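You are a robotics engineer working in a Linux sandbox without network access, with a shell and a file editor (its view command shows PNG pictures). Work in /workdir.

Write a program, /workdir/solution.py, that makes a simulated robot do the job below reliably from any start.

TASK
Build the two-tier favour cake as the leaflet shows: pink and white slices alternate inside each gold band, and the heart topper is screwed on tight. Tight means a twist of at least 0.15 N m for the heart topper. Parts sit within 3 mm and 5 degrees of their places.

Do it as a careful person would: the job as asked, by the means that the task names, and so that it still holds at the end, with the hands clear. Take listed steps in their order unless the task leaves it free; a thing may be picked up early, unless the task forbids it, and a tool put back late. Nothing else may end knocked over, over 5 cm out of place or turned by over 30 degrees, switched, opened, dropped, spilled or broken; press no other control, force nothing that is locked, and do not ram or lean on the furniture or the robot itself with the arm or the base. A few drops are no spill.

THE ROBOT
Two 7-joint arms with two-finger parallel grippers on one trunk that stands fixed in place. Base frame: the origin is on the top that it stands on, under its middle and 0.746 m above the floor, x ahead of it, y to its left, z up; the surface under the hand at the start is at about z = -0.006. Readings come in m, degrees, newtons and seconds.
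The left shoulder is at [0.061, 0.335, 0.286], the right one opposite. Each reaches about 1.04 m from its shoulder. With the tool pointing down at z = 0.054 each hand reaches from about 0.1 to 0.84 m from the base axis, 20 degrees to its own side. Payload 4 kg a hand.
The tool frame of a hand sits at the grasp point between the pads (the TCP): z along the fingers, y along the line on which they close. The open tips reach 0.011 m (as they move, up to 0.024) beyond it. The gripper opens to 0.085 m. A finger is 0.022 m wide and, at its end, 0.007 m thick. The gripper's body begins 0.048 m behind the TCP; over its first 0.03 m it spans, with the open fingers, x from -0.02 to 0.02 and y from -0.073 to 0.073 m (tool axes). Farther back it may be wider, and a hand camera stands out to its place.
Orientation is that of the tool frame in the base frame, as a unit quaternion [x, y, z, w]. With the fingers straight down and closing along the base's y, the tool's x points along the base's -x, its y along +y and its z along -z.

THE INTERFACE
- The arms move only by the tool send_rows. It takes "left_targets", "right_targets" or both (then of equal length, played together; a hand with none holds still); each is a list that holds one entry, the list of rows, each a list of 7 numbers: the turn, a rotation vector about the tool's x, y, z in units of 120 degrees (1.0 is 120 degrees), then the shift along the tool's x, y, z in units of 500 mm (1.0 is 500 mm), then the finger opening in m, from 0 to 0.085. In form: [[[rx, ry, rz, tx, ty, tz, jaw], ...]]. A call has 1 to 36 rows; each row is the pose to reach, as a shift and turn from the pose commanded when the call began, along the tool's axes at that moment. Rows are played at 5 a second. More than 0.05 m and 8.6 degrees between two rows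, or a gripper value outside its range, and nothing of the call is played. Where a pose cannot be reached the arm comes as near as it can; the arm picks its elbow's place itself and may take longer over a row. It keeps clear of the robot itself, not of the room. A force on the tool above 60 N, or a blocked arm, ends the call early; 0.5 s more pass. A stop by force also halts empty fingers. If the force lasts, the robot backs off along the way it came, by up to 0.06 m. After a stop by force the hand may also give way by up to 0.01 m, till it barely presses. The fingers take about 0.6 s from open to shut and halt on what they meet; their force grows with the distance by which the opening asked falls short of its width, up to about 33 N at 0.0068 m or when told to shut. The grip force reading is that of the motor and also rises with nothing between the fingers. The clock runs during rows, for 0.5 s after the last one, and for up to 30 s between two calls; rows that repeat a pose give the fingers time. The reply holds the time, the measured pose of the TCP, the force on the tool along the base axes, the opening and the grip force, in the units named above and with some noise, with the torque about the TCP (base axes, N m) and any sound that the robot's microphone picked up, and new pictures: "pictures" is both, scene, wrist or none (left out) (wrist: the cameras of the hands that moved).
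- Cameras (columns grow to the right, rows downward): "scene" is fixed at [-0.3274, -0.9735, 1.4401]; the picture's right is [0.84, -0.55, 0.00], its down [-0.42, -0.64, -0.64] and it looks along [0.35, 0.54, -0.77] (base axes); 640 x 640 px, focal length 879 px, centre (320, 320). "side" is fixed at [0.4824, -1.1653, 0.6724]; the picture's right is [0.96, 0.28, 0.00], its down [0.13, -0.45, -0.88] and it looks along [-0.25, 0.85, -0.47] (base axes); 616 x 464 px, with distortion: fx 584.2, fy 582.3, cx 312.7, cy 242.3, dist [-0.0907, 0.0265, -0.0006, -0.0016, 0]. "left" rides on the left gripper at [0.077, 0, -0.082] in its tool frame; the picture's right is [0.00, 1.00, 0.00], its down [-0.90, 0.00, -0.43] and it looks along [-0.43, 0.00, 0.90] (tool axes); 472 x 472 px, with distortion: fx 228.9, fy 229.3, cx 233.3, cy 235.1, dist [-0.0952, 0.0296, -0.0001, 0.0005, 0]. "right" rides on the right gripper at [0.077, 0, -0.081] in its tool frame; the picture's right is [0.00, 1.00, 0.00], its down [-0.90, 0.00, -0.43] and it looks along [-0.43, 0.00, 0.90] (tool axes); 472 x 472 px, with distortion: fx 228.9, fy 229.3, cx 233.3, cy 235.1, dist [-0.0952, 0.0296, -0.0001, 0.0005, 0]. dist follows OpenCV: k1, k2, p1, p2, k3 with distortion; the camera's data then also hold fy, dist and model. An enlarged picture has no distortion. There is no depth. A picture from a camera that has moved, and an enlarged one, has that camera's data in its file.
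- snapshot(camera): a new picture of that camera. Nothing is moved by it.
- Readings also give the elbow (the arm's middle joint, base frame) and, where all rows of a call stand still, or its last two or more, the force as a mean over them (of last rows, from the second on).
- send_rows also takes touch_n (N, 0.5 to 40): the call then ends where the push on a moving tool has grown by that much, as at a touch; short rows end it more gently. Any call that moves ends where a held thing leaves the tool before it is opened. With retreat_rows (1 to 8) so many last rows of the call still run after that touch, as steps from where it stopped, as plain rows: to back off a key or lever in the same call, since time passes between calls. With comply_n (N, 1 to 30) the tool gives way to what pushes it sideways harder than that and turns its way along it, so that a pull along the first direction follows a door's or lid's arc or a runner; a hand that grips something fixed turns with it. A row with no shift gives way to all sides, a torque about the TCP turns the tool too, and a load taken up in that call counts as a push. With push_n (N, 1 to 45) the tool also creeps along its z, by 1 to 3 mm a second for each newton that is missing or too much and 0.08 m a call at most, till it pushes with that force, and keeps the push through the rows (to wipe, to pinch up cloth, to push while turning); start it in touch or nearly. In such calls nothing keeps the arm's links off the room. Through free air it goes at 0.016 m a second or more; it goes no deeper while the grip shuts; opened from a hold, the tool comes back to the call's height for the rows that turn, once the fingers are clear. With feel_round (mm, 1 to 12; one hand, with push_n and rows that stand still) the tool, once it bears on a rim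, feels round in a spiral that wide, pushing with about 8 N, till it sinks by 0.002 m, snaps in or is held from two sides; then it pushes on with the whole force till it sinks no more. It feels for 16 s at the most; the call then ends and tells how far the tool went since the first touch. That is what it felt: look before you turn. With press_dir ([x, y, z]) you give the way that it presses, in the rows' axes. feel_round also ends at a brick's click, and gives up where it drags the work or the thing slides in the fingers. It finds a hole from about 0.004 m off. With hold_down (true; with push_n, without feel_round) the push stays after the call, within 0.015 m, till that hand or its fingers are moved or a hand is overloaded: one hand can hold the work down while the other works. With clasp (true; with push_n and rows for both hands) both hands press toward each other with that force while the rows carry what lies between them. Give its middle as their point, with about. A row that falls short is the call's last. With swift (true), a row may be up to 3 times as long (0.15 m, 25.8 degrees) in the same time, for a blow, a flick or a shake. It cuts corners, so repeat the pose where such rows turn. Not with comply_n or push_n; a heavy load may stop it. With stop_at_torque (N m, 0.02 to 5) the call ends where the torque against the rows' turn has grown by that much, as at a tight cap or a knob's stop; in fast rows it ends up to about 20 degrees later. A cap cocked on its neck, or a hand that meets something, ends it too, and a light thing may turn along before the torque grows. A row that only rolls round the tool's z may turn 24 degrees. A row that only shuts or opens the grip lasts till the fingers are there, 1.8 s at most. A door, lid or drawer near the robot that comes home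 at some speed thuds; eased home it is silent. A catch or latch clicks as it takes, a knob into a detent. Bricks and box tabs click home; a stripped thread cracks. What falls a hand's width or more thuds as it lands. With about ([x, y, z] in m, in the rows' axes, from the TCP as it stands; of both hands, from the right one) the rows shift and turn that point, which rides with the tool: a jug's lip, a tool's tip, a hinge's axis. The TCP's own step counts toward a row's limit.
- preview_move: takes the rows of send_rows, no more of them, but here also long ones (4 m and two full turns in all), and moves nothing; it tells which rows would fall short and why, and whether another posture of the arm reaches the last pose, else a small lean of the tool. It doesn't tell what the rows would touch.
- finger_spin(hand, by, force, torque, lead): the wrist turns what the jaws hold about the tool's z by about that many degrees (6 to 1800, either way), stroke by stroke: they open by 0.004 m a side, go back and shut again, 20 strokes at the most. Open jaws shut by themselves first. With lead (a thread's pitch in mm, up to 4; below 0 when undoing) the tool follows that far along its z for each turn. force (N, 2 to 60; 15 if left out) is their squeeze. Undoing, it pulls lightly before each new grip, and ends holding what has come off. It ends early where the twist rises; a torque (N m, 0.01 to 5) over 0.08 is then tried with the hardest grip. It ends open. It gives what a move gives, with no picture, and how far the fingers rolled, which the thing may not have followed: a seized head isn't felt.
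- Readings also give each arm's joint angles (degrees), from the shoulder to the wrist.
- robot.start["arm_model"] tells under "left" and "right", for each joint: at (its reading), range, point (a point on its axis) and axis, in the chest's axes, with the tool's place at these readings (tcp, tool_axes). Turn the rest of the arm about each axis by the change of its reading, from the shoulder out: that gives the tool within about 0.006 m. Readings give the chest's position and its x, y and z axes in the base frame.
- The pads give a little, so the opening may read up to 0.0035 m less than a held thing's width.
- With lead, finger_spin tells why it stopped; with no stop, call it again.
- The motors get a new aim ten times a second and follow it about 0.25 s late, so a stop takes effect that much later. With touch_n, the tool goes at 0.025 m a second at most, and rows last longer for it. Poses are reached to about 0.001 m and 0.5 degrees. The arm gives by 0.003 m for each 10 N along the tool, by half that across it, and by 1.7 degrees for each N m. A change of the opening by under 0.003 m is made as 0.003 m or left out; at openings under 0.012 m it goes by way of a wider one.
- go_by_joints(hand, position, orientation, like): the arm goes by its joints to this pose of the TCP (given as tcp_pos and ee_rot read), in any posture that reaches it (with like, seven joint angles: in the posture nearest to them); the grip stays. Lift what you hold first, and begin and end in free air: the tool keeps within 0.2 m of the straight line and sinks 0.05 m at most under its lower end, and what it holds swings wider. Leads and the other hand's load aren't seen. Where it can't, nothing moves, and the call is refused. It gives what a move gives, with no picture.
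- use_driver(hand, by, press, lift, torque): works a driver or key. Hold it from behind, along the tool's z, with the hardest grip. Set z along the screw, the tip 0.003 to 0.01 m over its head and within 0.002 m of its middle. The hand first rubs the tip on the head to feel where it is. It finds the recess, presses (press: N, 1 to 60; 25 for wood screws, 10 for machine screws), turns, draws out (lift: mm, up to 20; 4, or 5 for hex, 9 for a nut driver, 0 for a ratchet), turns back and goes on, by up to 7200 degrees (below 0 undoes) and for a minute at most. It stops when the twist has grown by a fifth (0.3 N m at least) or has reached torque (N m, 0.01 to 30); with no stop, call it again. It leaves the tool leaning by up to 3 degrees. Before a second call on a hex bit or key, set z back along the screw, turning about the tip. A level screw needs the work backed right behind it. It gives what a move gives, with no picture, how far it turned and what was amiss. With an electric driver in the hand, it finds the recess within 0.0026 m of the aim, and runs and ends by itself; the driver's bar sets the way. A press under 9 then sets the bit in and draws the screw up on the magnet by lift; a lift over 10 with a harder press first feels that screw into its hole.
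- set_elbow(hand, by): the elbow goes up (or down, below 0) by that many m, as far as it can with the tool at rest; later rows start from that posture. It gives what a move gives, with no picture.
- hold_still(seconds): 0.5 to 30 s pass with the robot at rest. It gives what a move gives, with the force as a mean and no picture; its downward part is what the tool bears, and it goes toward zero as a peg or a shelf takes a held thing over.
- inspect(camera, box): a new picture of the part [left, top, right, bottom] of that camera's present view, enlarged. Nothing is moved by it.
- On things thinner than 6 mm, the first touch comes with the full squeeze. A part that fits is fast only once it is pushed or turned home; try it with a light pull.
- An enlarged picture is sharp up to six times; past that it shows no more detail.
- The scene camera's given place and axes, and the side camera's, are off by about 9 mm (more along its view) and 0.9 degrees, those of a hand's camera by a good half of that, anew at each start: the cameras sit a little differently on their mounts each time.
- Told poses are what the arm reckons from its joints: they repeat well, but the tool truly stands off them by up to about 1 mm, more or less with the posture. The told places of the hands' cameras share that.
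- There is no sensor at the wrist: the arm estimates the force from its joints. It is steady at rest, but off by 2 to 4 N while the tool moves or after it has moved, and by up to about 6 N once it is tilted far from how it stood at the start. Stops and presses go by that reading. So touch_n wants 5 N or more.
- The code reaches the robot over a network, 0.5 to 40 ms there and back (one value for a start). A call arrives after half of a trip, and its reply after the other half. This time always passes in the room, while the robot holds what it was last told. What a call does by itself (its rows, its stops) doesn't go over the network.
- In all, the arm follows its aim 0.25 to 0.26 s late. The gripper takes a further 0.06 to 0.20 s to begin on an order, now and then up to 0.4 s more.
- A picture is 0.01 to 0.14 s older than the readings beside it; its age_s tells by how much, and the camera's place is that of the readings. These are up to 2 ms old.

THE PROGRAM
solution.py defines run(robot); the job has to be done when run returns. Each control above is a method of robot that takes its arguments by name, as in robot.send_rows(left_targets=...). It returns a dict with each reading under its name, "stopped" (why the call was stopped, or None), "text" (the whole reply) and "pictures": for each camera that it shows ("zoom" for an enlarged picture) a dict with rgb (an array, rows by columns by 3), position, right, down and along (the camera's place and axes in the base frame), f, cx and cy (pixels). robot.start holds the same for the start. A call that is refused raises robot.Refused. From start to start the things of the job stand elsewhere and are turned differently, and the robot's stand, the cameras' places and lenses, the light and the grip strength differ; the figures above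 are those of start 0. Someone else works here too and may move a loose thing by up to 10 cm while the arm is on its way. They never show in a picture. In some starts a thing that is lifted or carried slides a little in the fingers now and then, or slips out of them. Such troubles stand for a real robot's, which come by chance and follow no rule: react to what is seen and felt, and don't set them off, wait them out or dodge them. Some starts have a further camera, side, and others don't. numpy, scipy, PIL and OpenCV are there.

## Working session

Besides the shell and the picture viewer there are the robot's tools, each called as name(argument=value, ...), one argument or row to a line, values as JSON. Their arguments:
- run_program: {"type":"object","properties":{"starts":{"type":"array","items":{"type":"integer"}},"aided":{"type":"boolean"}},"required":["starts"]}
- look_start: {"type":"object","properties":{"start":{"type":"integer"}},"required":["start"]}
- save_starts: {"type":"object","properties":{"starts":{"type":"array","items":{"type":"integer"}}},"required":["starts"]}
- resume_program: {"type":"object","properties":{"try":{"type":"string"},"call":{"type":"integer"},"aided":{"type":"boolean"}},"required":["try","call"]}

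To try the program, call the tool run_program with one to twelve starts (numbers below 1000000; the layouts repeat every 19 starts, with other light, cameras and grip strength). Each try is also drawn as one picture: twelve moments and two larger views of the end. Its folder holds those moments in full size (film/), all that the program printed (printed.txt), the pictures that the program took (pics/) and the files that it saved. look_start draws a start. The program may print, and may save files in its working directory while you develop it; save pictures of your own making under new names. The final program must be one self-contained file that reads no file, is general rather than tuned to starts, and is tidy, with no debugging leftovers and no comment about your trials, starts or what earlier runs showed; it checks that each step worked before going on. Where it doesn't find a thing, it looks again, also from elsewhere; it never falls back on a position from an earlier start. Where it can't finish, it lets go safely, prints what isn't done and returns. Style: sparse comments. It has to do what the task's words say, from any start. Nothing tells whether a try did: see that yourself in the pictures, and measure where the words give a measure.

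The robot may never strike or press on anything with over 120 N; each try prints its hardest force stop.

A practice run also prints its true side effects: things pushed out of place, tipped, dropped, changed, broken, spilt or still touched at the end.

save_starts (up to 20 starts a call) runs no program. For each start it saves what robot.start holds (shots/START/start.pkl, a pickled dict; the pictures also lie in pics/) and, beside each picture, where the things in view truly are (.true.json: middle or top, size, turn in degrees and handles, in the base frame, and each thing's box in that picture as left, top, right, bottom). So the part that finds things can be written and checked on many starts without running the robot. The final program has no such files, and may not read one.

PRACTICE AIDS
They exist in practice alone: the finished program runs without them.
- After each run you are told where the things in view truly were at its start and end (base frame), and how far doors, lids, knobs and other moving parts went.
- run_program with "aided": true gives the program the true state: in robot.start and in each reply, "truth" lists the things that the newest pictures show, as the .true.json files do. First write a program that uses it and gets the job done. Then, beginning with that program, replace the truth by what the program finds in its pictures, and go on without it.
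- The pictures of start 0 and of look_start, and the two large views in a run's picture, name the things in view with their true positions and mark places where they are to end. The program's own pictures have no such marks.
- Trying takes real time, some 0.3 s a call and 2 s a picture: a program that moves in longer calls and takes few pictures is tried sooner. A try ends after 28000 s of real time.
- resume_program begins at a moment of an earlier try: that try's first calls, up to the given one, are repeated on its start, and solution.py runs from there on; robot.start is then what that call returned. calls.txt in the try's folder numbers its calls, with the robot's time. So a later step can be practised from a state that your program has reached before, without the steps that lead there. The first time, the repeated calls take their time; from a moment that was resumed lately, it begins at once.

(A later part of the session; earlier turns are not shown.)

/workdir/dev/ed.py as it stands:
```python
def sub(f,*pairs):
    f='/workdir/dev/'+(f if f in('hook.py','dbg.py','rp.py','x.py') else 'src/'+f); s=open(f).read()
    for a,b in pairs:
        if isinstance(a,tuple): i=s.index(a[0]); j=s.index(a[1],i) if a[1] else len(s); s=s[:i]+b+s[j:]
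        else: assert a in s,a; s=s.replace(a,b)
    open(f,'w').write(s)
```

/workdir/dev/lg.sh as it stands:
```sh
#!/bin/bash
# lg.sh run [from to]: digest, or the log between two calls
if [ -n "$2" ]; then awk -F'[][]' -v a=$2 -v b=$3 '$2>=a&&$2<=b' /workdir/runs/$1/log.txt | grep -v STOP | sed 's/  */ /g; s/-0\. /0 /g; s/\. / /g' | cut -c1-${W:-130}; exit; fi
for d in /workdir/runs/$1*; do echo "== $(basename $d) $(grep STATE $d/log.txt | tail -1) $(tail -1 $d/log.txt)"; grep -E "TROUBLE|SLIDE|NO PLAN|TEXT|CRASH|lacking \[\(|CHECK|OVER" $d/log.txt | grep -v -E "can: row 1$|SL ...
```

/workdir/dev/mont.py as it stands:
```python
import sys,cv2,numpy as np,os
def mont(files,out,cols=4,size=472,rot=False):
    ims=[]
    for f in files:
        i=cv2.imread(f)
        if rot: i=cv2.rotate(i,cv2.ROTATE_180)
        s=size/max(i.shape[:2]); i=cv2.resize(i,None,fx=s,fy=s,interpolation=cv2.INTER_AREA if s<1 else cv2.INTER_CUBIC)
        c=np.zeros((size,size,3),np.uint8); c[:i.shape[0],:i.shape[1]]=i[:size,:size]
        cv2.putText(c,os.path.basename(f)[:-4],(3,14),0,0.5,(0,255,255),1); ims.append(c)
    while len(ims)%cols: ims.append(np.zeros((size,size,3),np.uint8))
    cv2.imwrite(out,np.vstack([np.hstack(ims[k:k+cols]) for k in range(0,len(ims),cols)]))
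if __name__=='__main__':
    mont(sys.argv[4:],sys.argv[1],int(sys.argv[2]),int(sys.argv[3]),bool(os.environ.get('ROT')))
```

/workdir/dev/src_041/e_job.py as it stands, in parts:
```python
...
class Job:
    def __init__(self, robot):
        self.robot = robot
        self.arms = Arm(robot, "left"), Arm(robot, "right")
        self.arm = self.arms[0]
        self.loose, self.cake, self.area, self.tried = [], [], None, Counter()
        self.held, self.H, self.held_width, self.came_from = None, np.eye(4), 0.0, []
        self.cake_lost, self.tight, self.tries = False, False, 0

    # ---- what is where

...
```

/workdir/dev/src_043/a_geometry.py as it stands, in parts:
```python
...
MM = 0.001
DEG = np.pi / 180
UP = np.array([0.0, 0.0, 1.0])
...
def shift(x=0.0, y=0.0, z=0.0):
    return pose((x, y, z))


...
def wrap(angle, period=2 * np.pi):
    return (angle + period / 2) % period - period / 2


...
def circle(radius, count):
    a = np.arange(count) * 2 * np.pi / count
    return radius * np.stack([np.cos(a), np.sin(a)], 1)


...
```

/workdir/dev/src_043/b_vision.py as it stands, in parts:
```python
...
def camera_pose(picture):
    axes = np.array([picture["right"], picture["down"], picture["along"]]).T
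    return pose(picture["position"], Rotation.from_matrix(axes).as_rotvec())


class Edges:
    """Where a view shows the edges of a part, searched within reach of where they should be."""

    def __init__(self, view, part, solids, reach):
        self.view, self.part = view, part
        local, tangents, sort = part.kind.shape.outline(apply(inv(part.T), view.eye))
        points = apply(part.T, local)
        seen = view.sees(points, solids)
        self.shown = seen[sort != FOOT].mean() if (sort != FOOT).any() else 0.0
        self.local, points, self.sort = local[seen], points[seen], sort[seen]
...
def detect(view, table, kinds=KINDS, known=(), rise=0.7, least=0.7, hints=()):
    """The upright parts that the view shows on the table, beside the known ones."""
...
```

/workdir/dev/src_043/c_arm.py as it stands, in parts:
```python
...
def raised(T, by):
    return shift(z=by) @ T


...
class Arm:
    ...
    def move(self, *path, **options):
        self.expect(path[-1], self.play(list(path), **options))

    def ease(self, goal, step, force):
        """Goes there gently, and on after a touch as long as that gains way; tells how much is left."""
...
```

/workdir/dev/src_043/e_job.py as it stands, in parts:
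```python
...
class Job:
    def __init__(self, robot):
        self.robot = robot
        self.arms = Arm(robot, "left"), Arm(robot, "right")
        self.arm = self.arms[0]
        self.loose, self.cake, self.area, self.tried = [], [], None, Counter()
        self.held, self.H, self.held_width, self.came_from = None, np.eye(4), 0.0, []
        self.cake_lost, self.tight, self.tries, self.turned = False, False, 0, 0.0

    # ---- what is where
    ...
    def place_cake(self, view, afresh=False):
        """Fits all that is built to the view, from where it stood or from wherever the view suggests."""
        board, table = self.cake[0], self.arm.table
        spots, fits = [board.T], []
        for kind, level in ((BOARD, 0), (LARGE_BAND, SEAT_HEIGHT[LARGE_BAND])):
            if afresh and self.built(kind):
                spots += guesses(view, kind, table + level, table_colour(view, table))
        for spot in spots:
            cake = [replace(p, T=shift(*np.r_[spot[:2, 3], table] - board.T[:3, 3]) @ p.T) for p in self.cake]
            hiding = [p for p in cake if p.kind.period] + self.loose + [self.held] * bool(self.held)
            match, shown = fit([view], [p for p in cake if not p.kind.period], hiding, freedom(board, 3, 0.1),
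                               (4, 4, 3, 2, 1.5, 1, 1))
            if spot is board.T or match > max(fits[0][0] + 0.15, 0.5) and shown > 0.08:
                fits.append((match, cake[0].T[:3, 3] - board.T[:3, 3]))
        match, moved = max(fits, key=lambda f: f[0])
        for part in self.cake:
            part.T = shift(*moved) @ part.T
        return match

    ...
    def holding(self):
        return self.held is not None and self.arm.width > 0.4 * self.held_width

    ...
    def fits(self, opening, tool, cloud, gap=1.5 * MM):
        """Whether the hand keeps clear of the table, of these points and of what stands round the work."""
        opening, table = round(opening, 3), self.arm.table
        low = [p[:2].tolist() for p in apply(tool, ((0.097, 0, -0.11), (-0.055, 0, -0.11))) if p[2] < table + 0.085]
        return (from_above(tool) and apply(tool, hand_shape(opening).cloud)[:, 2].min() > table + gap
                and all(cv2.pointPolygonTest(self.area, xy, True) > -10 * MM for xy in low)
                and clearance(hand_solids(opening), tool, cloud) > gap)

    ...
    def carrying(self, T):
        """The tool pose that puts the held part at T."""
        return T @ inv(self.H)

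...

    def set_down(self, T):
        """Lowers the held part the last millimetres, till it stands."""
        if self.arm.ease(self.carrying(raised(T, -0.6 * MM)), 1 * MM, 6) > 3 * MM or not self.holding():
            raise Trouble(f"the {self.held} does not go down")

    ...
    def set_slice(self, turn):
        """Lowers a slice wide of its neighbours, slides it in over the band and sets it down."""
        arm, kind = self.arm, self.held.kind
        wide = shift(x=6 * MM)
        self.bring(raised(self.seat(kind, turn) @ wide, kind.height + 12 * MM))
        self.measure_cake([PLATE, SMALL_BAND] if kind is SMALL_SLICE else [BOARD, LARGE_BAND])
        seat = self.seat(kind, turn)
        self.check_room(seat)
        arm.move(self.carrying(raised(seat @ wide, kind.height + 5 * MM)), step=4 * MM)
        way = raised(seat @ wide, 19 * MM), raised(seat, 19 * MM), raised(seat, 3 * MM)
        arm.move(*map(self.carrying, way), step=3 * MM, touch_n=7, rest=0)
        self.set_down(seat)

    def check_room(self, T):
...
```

```bash
cd /workdir/dev; W=140 ./lg.sh 043_start53 372 530 | grep -E "PLAN|STATE|seated|TROUBLE|stray"; sed -n '374,388p' ../runs/043_start53/calls.txt | tr '\n' ';'; python mont.py /tmp/m.png 3 440 ../runs/043_start53/dbg/006_352.jpg ../runs/043_start55/dbg/002_190.jpg ../runs/043_start49/dbg/006_383.jpg
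```

```text
[374] TROUBLE the right hand did not get there (stopped in row 29 (right hand): the held thing left the tool; the commanded pose is now the 
[386] PLAN white small slice right from [ 307.3 -386.5] to [312.8 -22.2 80.9] 60 facing 23 tilt -18 cost 0.9
[405] seated white small slice [ 0.9 -0.1 0.1] [0 0 -0.2]
[405] STATE 405 5 16
[406] PLAN white small slice right from [110.2 -89 ] to [312.7 -82.7 80.8] -60 facing 23 tilt -18 cost 0.9
[425] seated white small slice [-0.5 0.2 0.1] [0 0 -0.]
[425] STATE 425 4 17
[427] PLAN pink small slice right from [ 272.6 -224.1] to [276.8 -22.6 80.8] 120 facing 23 tilt -18 cost 0.9
[446] seated pink small slice [ 0.4 -0.6 0.1] [0 0 0.2]
[446] STATE 446 3 18
[447] PLAN white small slice right from [ 347.6 -242.8] to [260.1 -52.1 80.9] 180 facing -22 tilt -10 cost 0.5
[468] seated white small slice [-0.7 -0.3 0.1] [ 0 0 -0.1]
[468] STATE 468 2 19
[469] PLAN pink small slice right from [146.9 24.5] to [277.5 -82.6 80.9] -120 facing 180 tilt 0 cost 0.5
[488] seated pink small slice [-0.3 0.2 -0.1] [0 0 -0.2]
[488] STATE 488 1 20
[488] NO PLAN red heart topper [ 227.5 -391.6]
[489] PLAN red heart topper right from [ 227.5 -391.6] to [ 360 -260 -9.] 0 facing -90 tilt -18 cost 1.5
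[506] STATE 506 1 20
[507] PLAN red heart topper right from [ 360 -260.] to [294.8 -51.4 132.9] 0 facing 0 tilt 0 cost 0.4
[529] seated red heart topper [0.4 0.8 4.5] [0 0 -9.1]
[529] STATE 529 0 21
374 649.8 s send_rows;375 650.9 s send_rows;376 653.1 s send_rows;377 655.0 s set_elbow;378 660.2 s send_rows;379 660.2 s snapshot;380 665.7 s send_rows;381 665.7 s snapshot;382 670.1 s send_rows;383 670.1 s snapshot;384 677.1 s send_rows;385 677.1 s snapshot;386 678.0 s preview_move;387 682.0 s send_rows;388 682.0 s snapshot;
```

View /tmp/m.png

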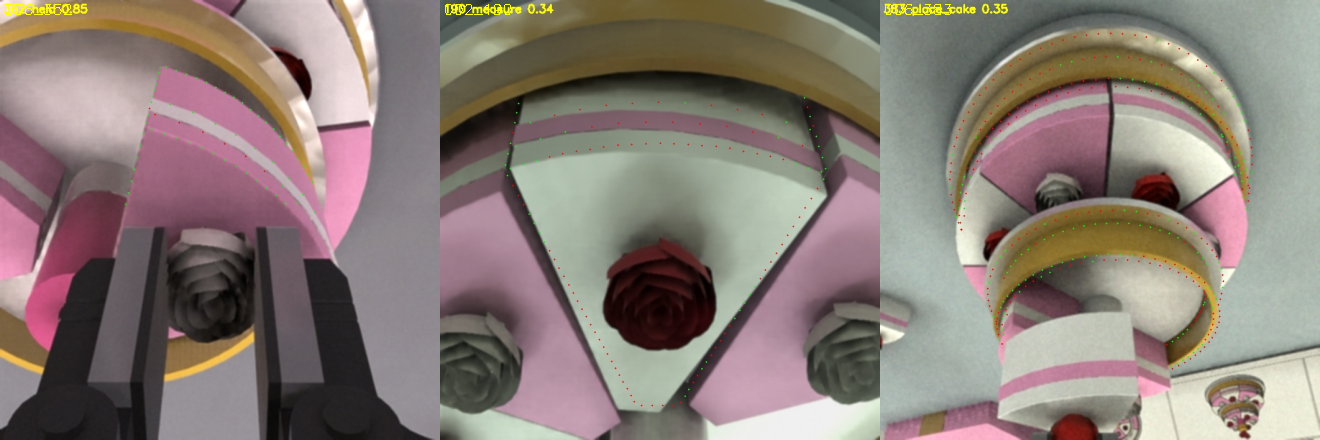

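View /workdir/runs/043_start54/film.png

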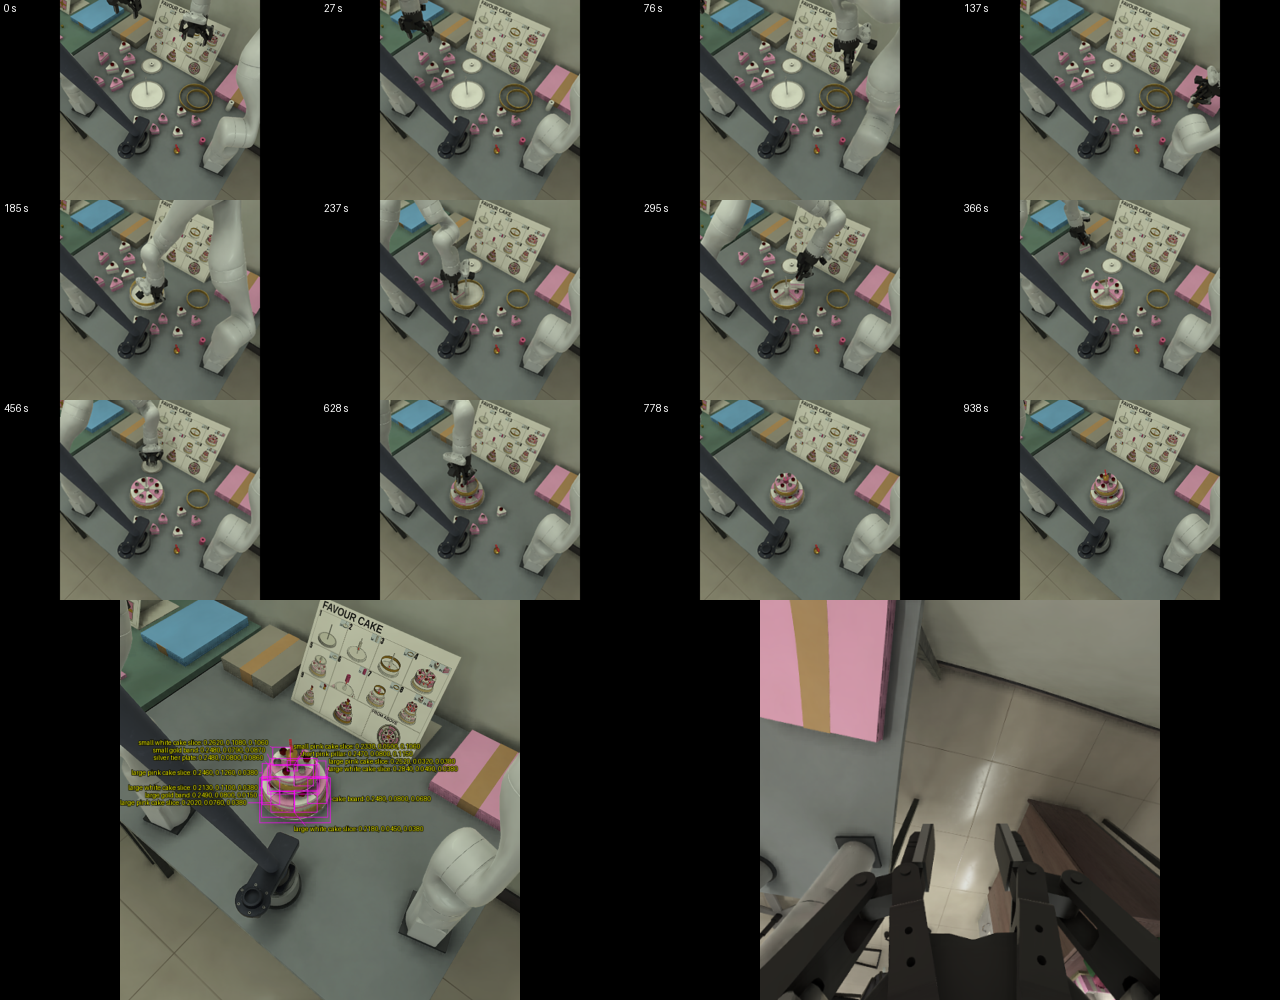

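```bash
cd /workdir/dev; ls ../shots | tr '\n' ' '; cat truth.py | head -20; cat > t.py <<'E'
exec(open('rp.py').read())
def room_turn(picture):
    grey = cv2.cvtColor(picture["rgb"], cv2.COLOR_RGB2GRAY)
    ends = cv2.createLineSegmentDetector().detect(grey)[0].reshape(-1, 2, 2)
    rays = np.dstack([(ends - (picture["cx"], picture["cy"])) / picture["f"], np.ones((len(ends), 2))]) @ camera_pose(picture)[:3, :3].T
    x, y, _ = np.cross(np.cross(rays[:, 0], rays[:, 1]), UP).T
    length = np.linalg.norm(ends[:, 0] - ends[:, 1], axis=1)
    turns = np.arange(-30, 30, 0.25) * DEG
    votes = np.exp(-(wrap(4 * (np.arctan2(y, x) - turns[:, None])) / (6 * DEG)) ** 2) @ (length*(length>25))
    o=votes[abs(turns-turns[votes.argmax()])>3*DEG].max()
    return turns[votes.argmax()], votes.max()/o
E=[]
for d in sorted(glob.glob('../shots/*'),key=lambda d:int(d.split('/')[-1])):
    s=pickle.load(open(d+'/start.pkl','rb')); t=json.load(open(glob.glob(d+'/pics/*scene.true.json')[0]))
    t=t['things'] if isinstance(t,dict) else t
    y={x['name']:x['yaw']+90 for x in t if 'name' in x}
    a,q=room_turn(s['pictures']['scene']); E.append(a/DEG-y['cake board'])
    print(d[9:],'%.1f q%.1f'%(a/DEG,q),[y.get(k) for k in('cake board','large gold band','silver tier plate')],'err %.1f'%E[-1])
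E
python t.py; python -c "import cv2; print(cv2.__version__)"
```

```text
0 1 10 11 12 13 14 15 16 17 18 2 3 36 4 5 6 7 8 9 import json,glob
def things(s):
    out=[]
    for f in sorted(glob.glob(f'/workdir/shots/{s}/pics/*.true.json')):
        for t in json.load(open(f))['things']:
            if not any(o['name']==t['name'] and o['centre']==t['centre'] for o in out): out.append(t)
    return out
if __name__=='__main__':
    import pickle
    for s in range(19):
        d=pickle.load(open(f'/workdir/shots/{s}/start.pkl','rb'))
        print('START',s,d['left_tcp_pos'],d['right_tcp_pos'],list(d['pictures']), d['chest position'])
        for t in sorted(things(s),key=lambda t:t['name']):
            print('  ',t['name'],t['centre'],t['size'],t['yaw'],t['tilt'],t['foot_top_z'],{k:v for k,v in t.items() if k not in('name','centre','size','yaw','tilt','foot_top_z','box')} or '')
0 -2.8 q9.0 [-3.0, -3.0, -3.0] err 0.2
1 11.2 q6.5 [10.0, 11.0, 11.0] err 1.2
2 3.2 q2.7 [6.0, -1.0, 7.0] err -2.8
3 -6.5 q4.7 [-10.0, -8.0, -8.0] err 3.5
4 13.5 q4.6 [11.0, 13.0, 4.0] err 2.5
5 5.2 q4.2 [9.0, 5.0, 5.0] err -3.8
6 -9.8 q4.6 [-10.0, -10.0, -12.0] err 0.2
7 -8.0 q6.7 [-10.0, -10.0, -12.0] err 2.0
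8 8.0 q3.8 [7.0, 8.0, 8.0] err 1.0
9 -4.5 q8.6 [-5.0, -4.0, -4.0] err 0.5
10 7.8 q6.0 [6.0, 8.0, 10.0] err 1.8
11 4.8 q6.0 [9.0, 5.0, 4.0] err -4.2
12 7.0 q11.4 [7.0, 7.0, 7.0] err 0.0
13 8.0 q2.4 [4.0, 8.0, 6.0] err 4.0
14 7.8 q5.9 [7.0, 7.0, 12.0] err 0.8
15 12.0 q5.0 [10.0, 12.0, 12.0] err 2.0
16 -14.8 q5.7 [-16.0, -14.0, -14.0] err 1.2
17 -5.0 q8.8 [-7.0, -6.0, -3.0] err 2.0
18 -2.0 q4.4 [-2.0, -2.0, -2.0] err 0.0
36 -5.8 q7.1 [-7.0, -6.0, -3.0] err 1.2
4.12.0
```

```bash
cd /workdir/dev; python - <<'E'
exec(open('ed.py').read())
sub('b_vision.py',("""class Edges:
""","""def table_turn(picture):
    \"\"\"How the table stands to the robot: the way that most long level lines in the room run, or run square to.\"\"\"
    ends = cv2.createLineSegmentDetector().detect(cv2.cvtColor(picture["rgb"], cv2.COLOR_RGB2GRAY))[0].reshape(-1, 2, 2)
    length = np.linalg.norm(ends[:, 0] - ends[:, 1], axis=1)
    rays = np.insert(ends - (picture["cx"], picture["cy"]), 2, picture["f"], axis=2) @ camera_pose(picture)[:3, :3].T
    x, y, _ = np.cross(rays[:, 0], rays[:, 1]).T
    turns = np.arange(-30, 30, 0.25) * DEG
    votes = np.exp(-(wrap(4 * (np.arctan2(y, x) - turns[:, None])) / (6 * DEG)) ** 2) @ (length * (length > 25))
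    return turns[votes.argmax()]


class Edges:
"""))
sub('e_job.py',("""        self.cake_lost, self.tight, self.tries, self.turned = False, False, 0, 0.0
""","""        self.cake_lost, self.tight, self.tries = False, False, 0
        self.turned = table_turn(robot.start["pictures"]["scene"])  # the leaflet has pink at twelve o'clock
"""),
("""        spots, fits = [board.T], []
""","""        spots, fits = [board.T] + [shift(x, y) @ board.T for x, y in circle(3 * MM, 6)], []
"""),
("""                fits.append((match, cake[0].T[:3, 3] - board.T[:3, 3]))
""","""                fits.append((match, cake[0].T[:3, 3] - board.T[:3, 3]))
                if match > 0.6 and not afresh:
                    break
"""),
("""    def set_down(self, T):
        \"\"\"Lowers the held part the last millimetres, till it stands.\"\"\"
        if self.arm.ease(self.carrying(raised(T, -0.6 * MM)), 1 * MM, 6) > 3 * MM or not self.holding():""",
"""    def set_down(self, T, slack=3 * MM):
        \"\"\"Lowers the held part the last millimetres, till it stands.\"\"\"
        if self.arm.ease(self.carrying(raised(T, -0.6 * MM)), 1 * MM, 6) > slack or not self.holding():"""),
("""raised(seat, 19 * MM), raised(seat, 3 * MM)
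        arm.move(*map(self.carrying, way), step=3 * MM, touch_n=7, rest=0)
        self.set_down(seat)
""","""raised(seat, 19 * MM), raised(seat, 6 * MM)
        arm.move(*map(self.carrying, way), step=3 * MM, touch_n=7, rest=0)
        self.set_down(seat, 6 * MM)
"""))
E
cat > t.py <<'E'
exec(open('rp.py').read())
for n in (1,4,16): print(table_turn(pickle.load(open(f'../shots/{n}/start.pkl','rb'))['pictures']['scene'])/DEG)
E
python t.py; python build.py dbg.py hook.py
```

```text
11.25
13.5
-14.750000000000002
1930 lines
```

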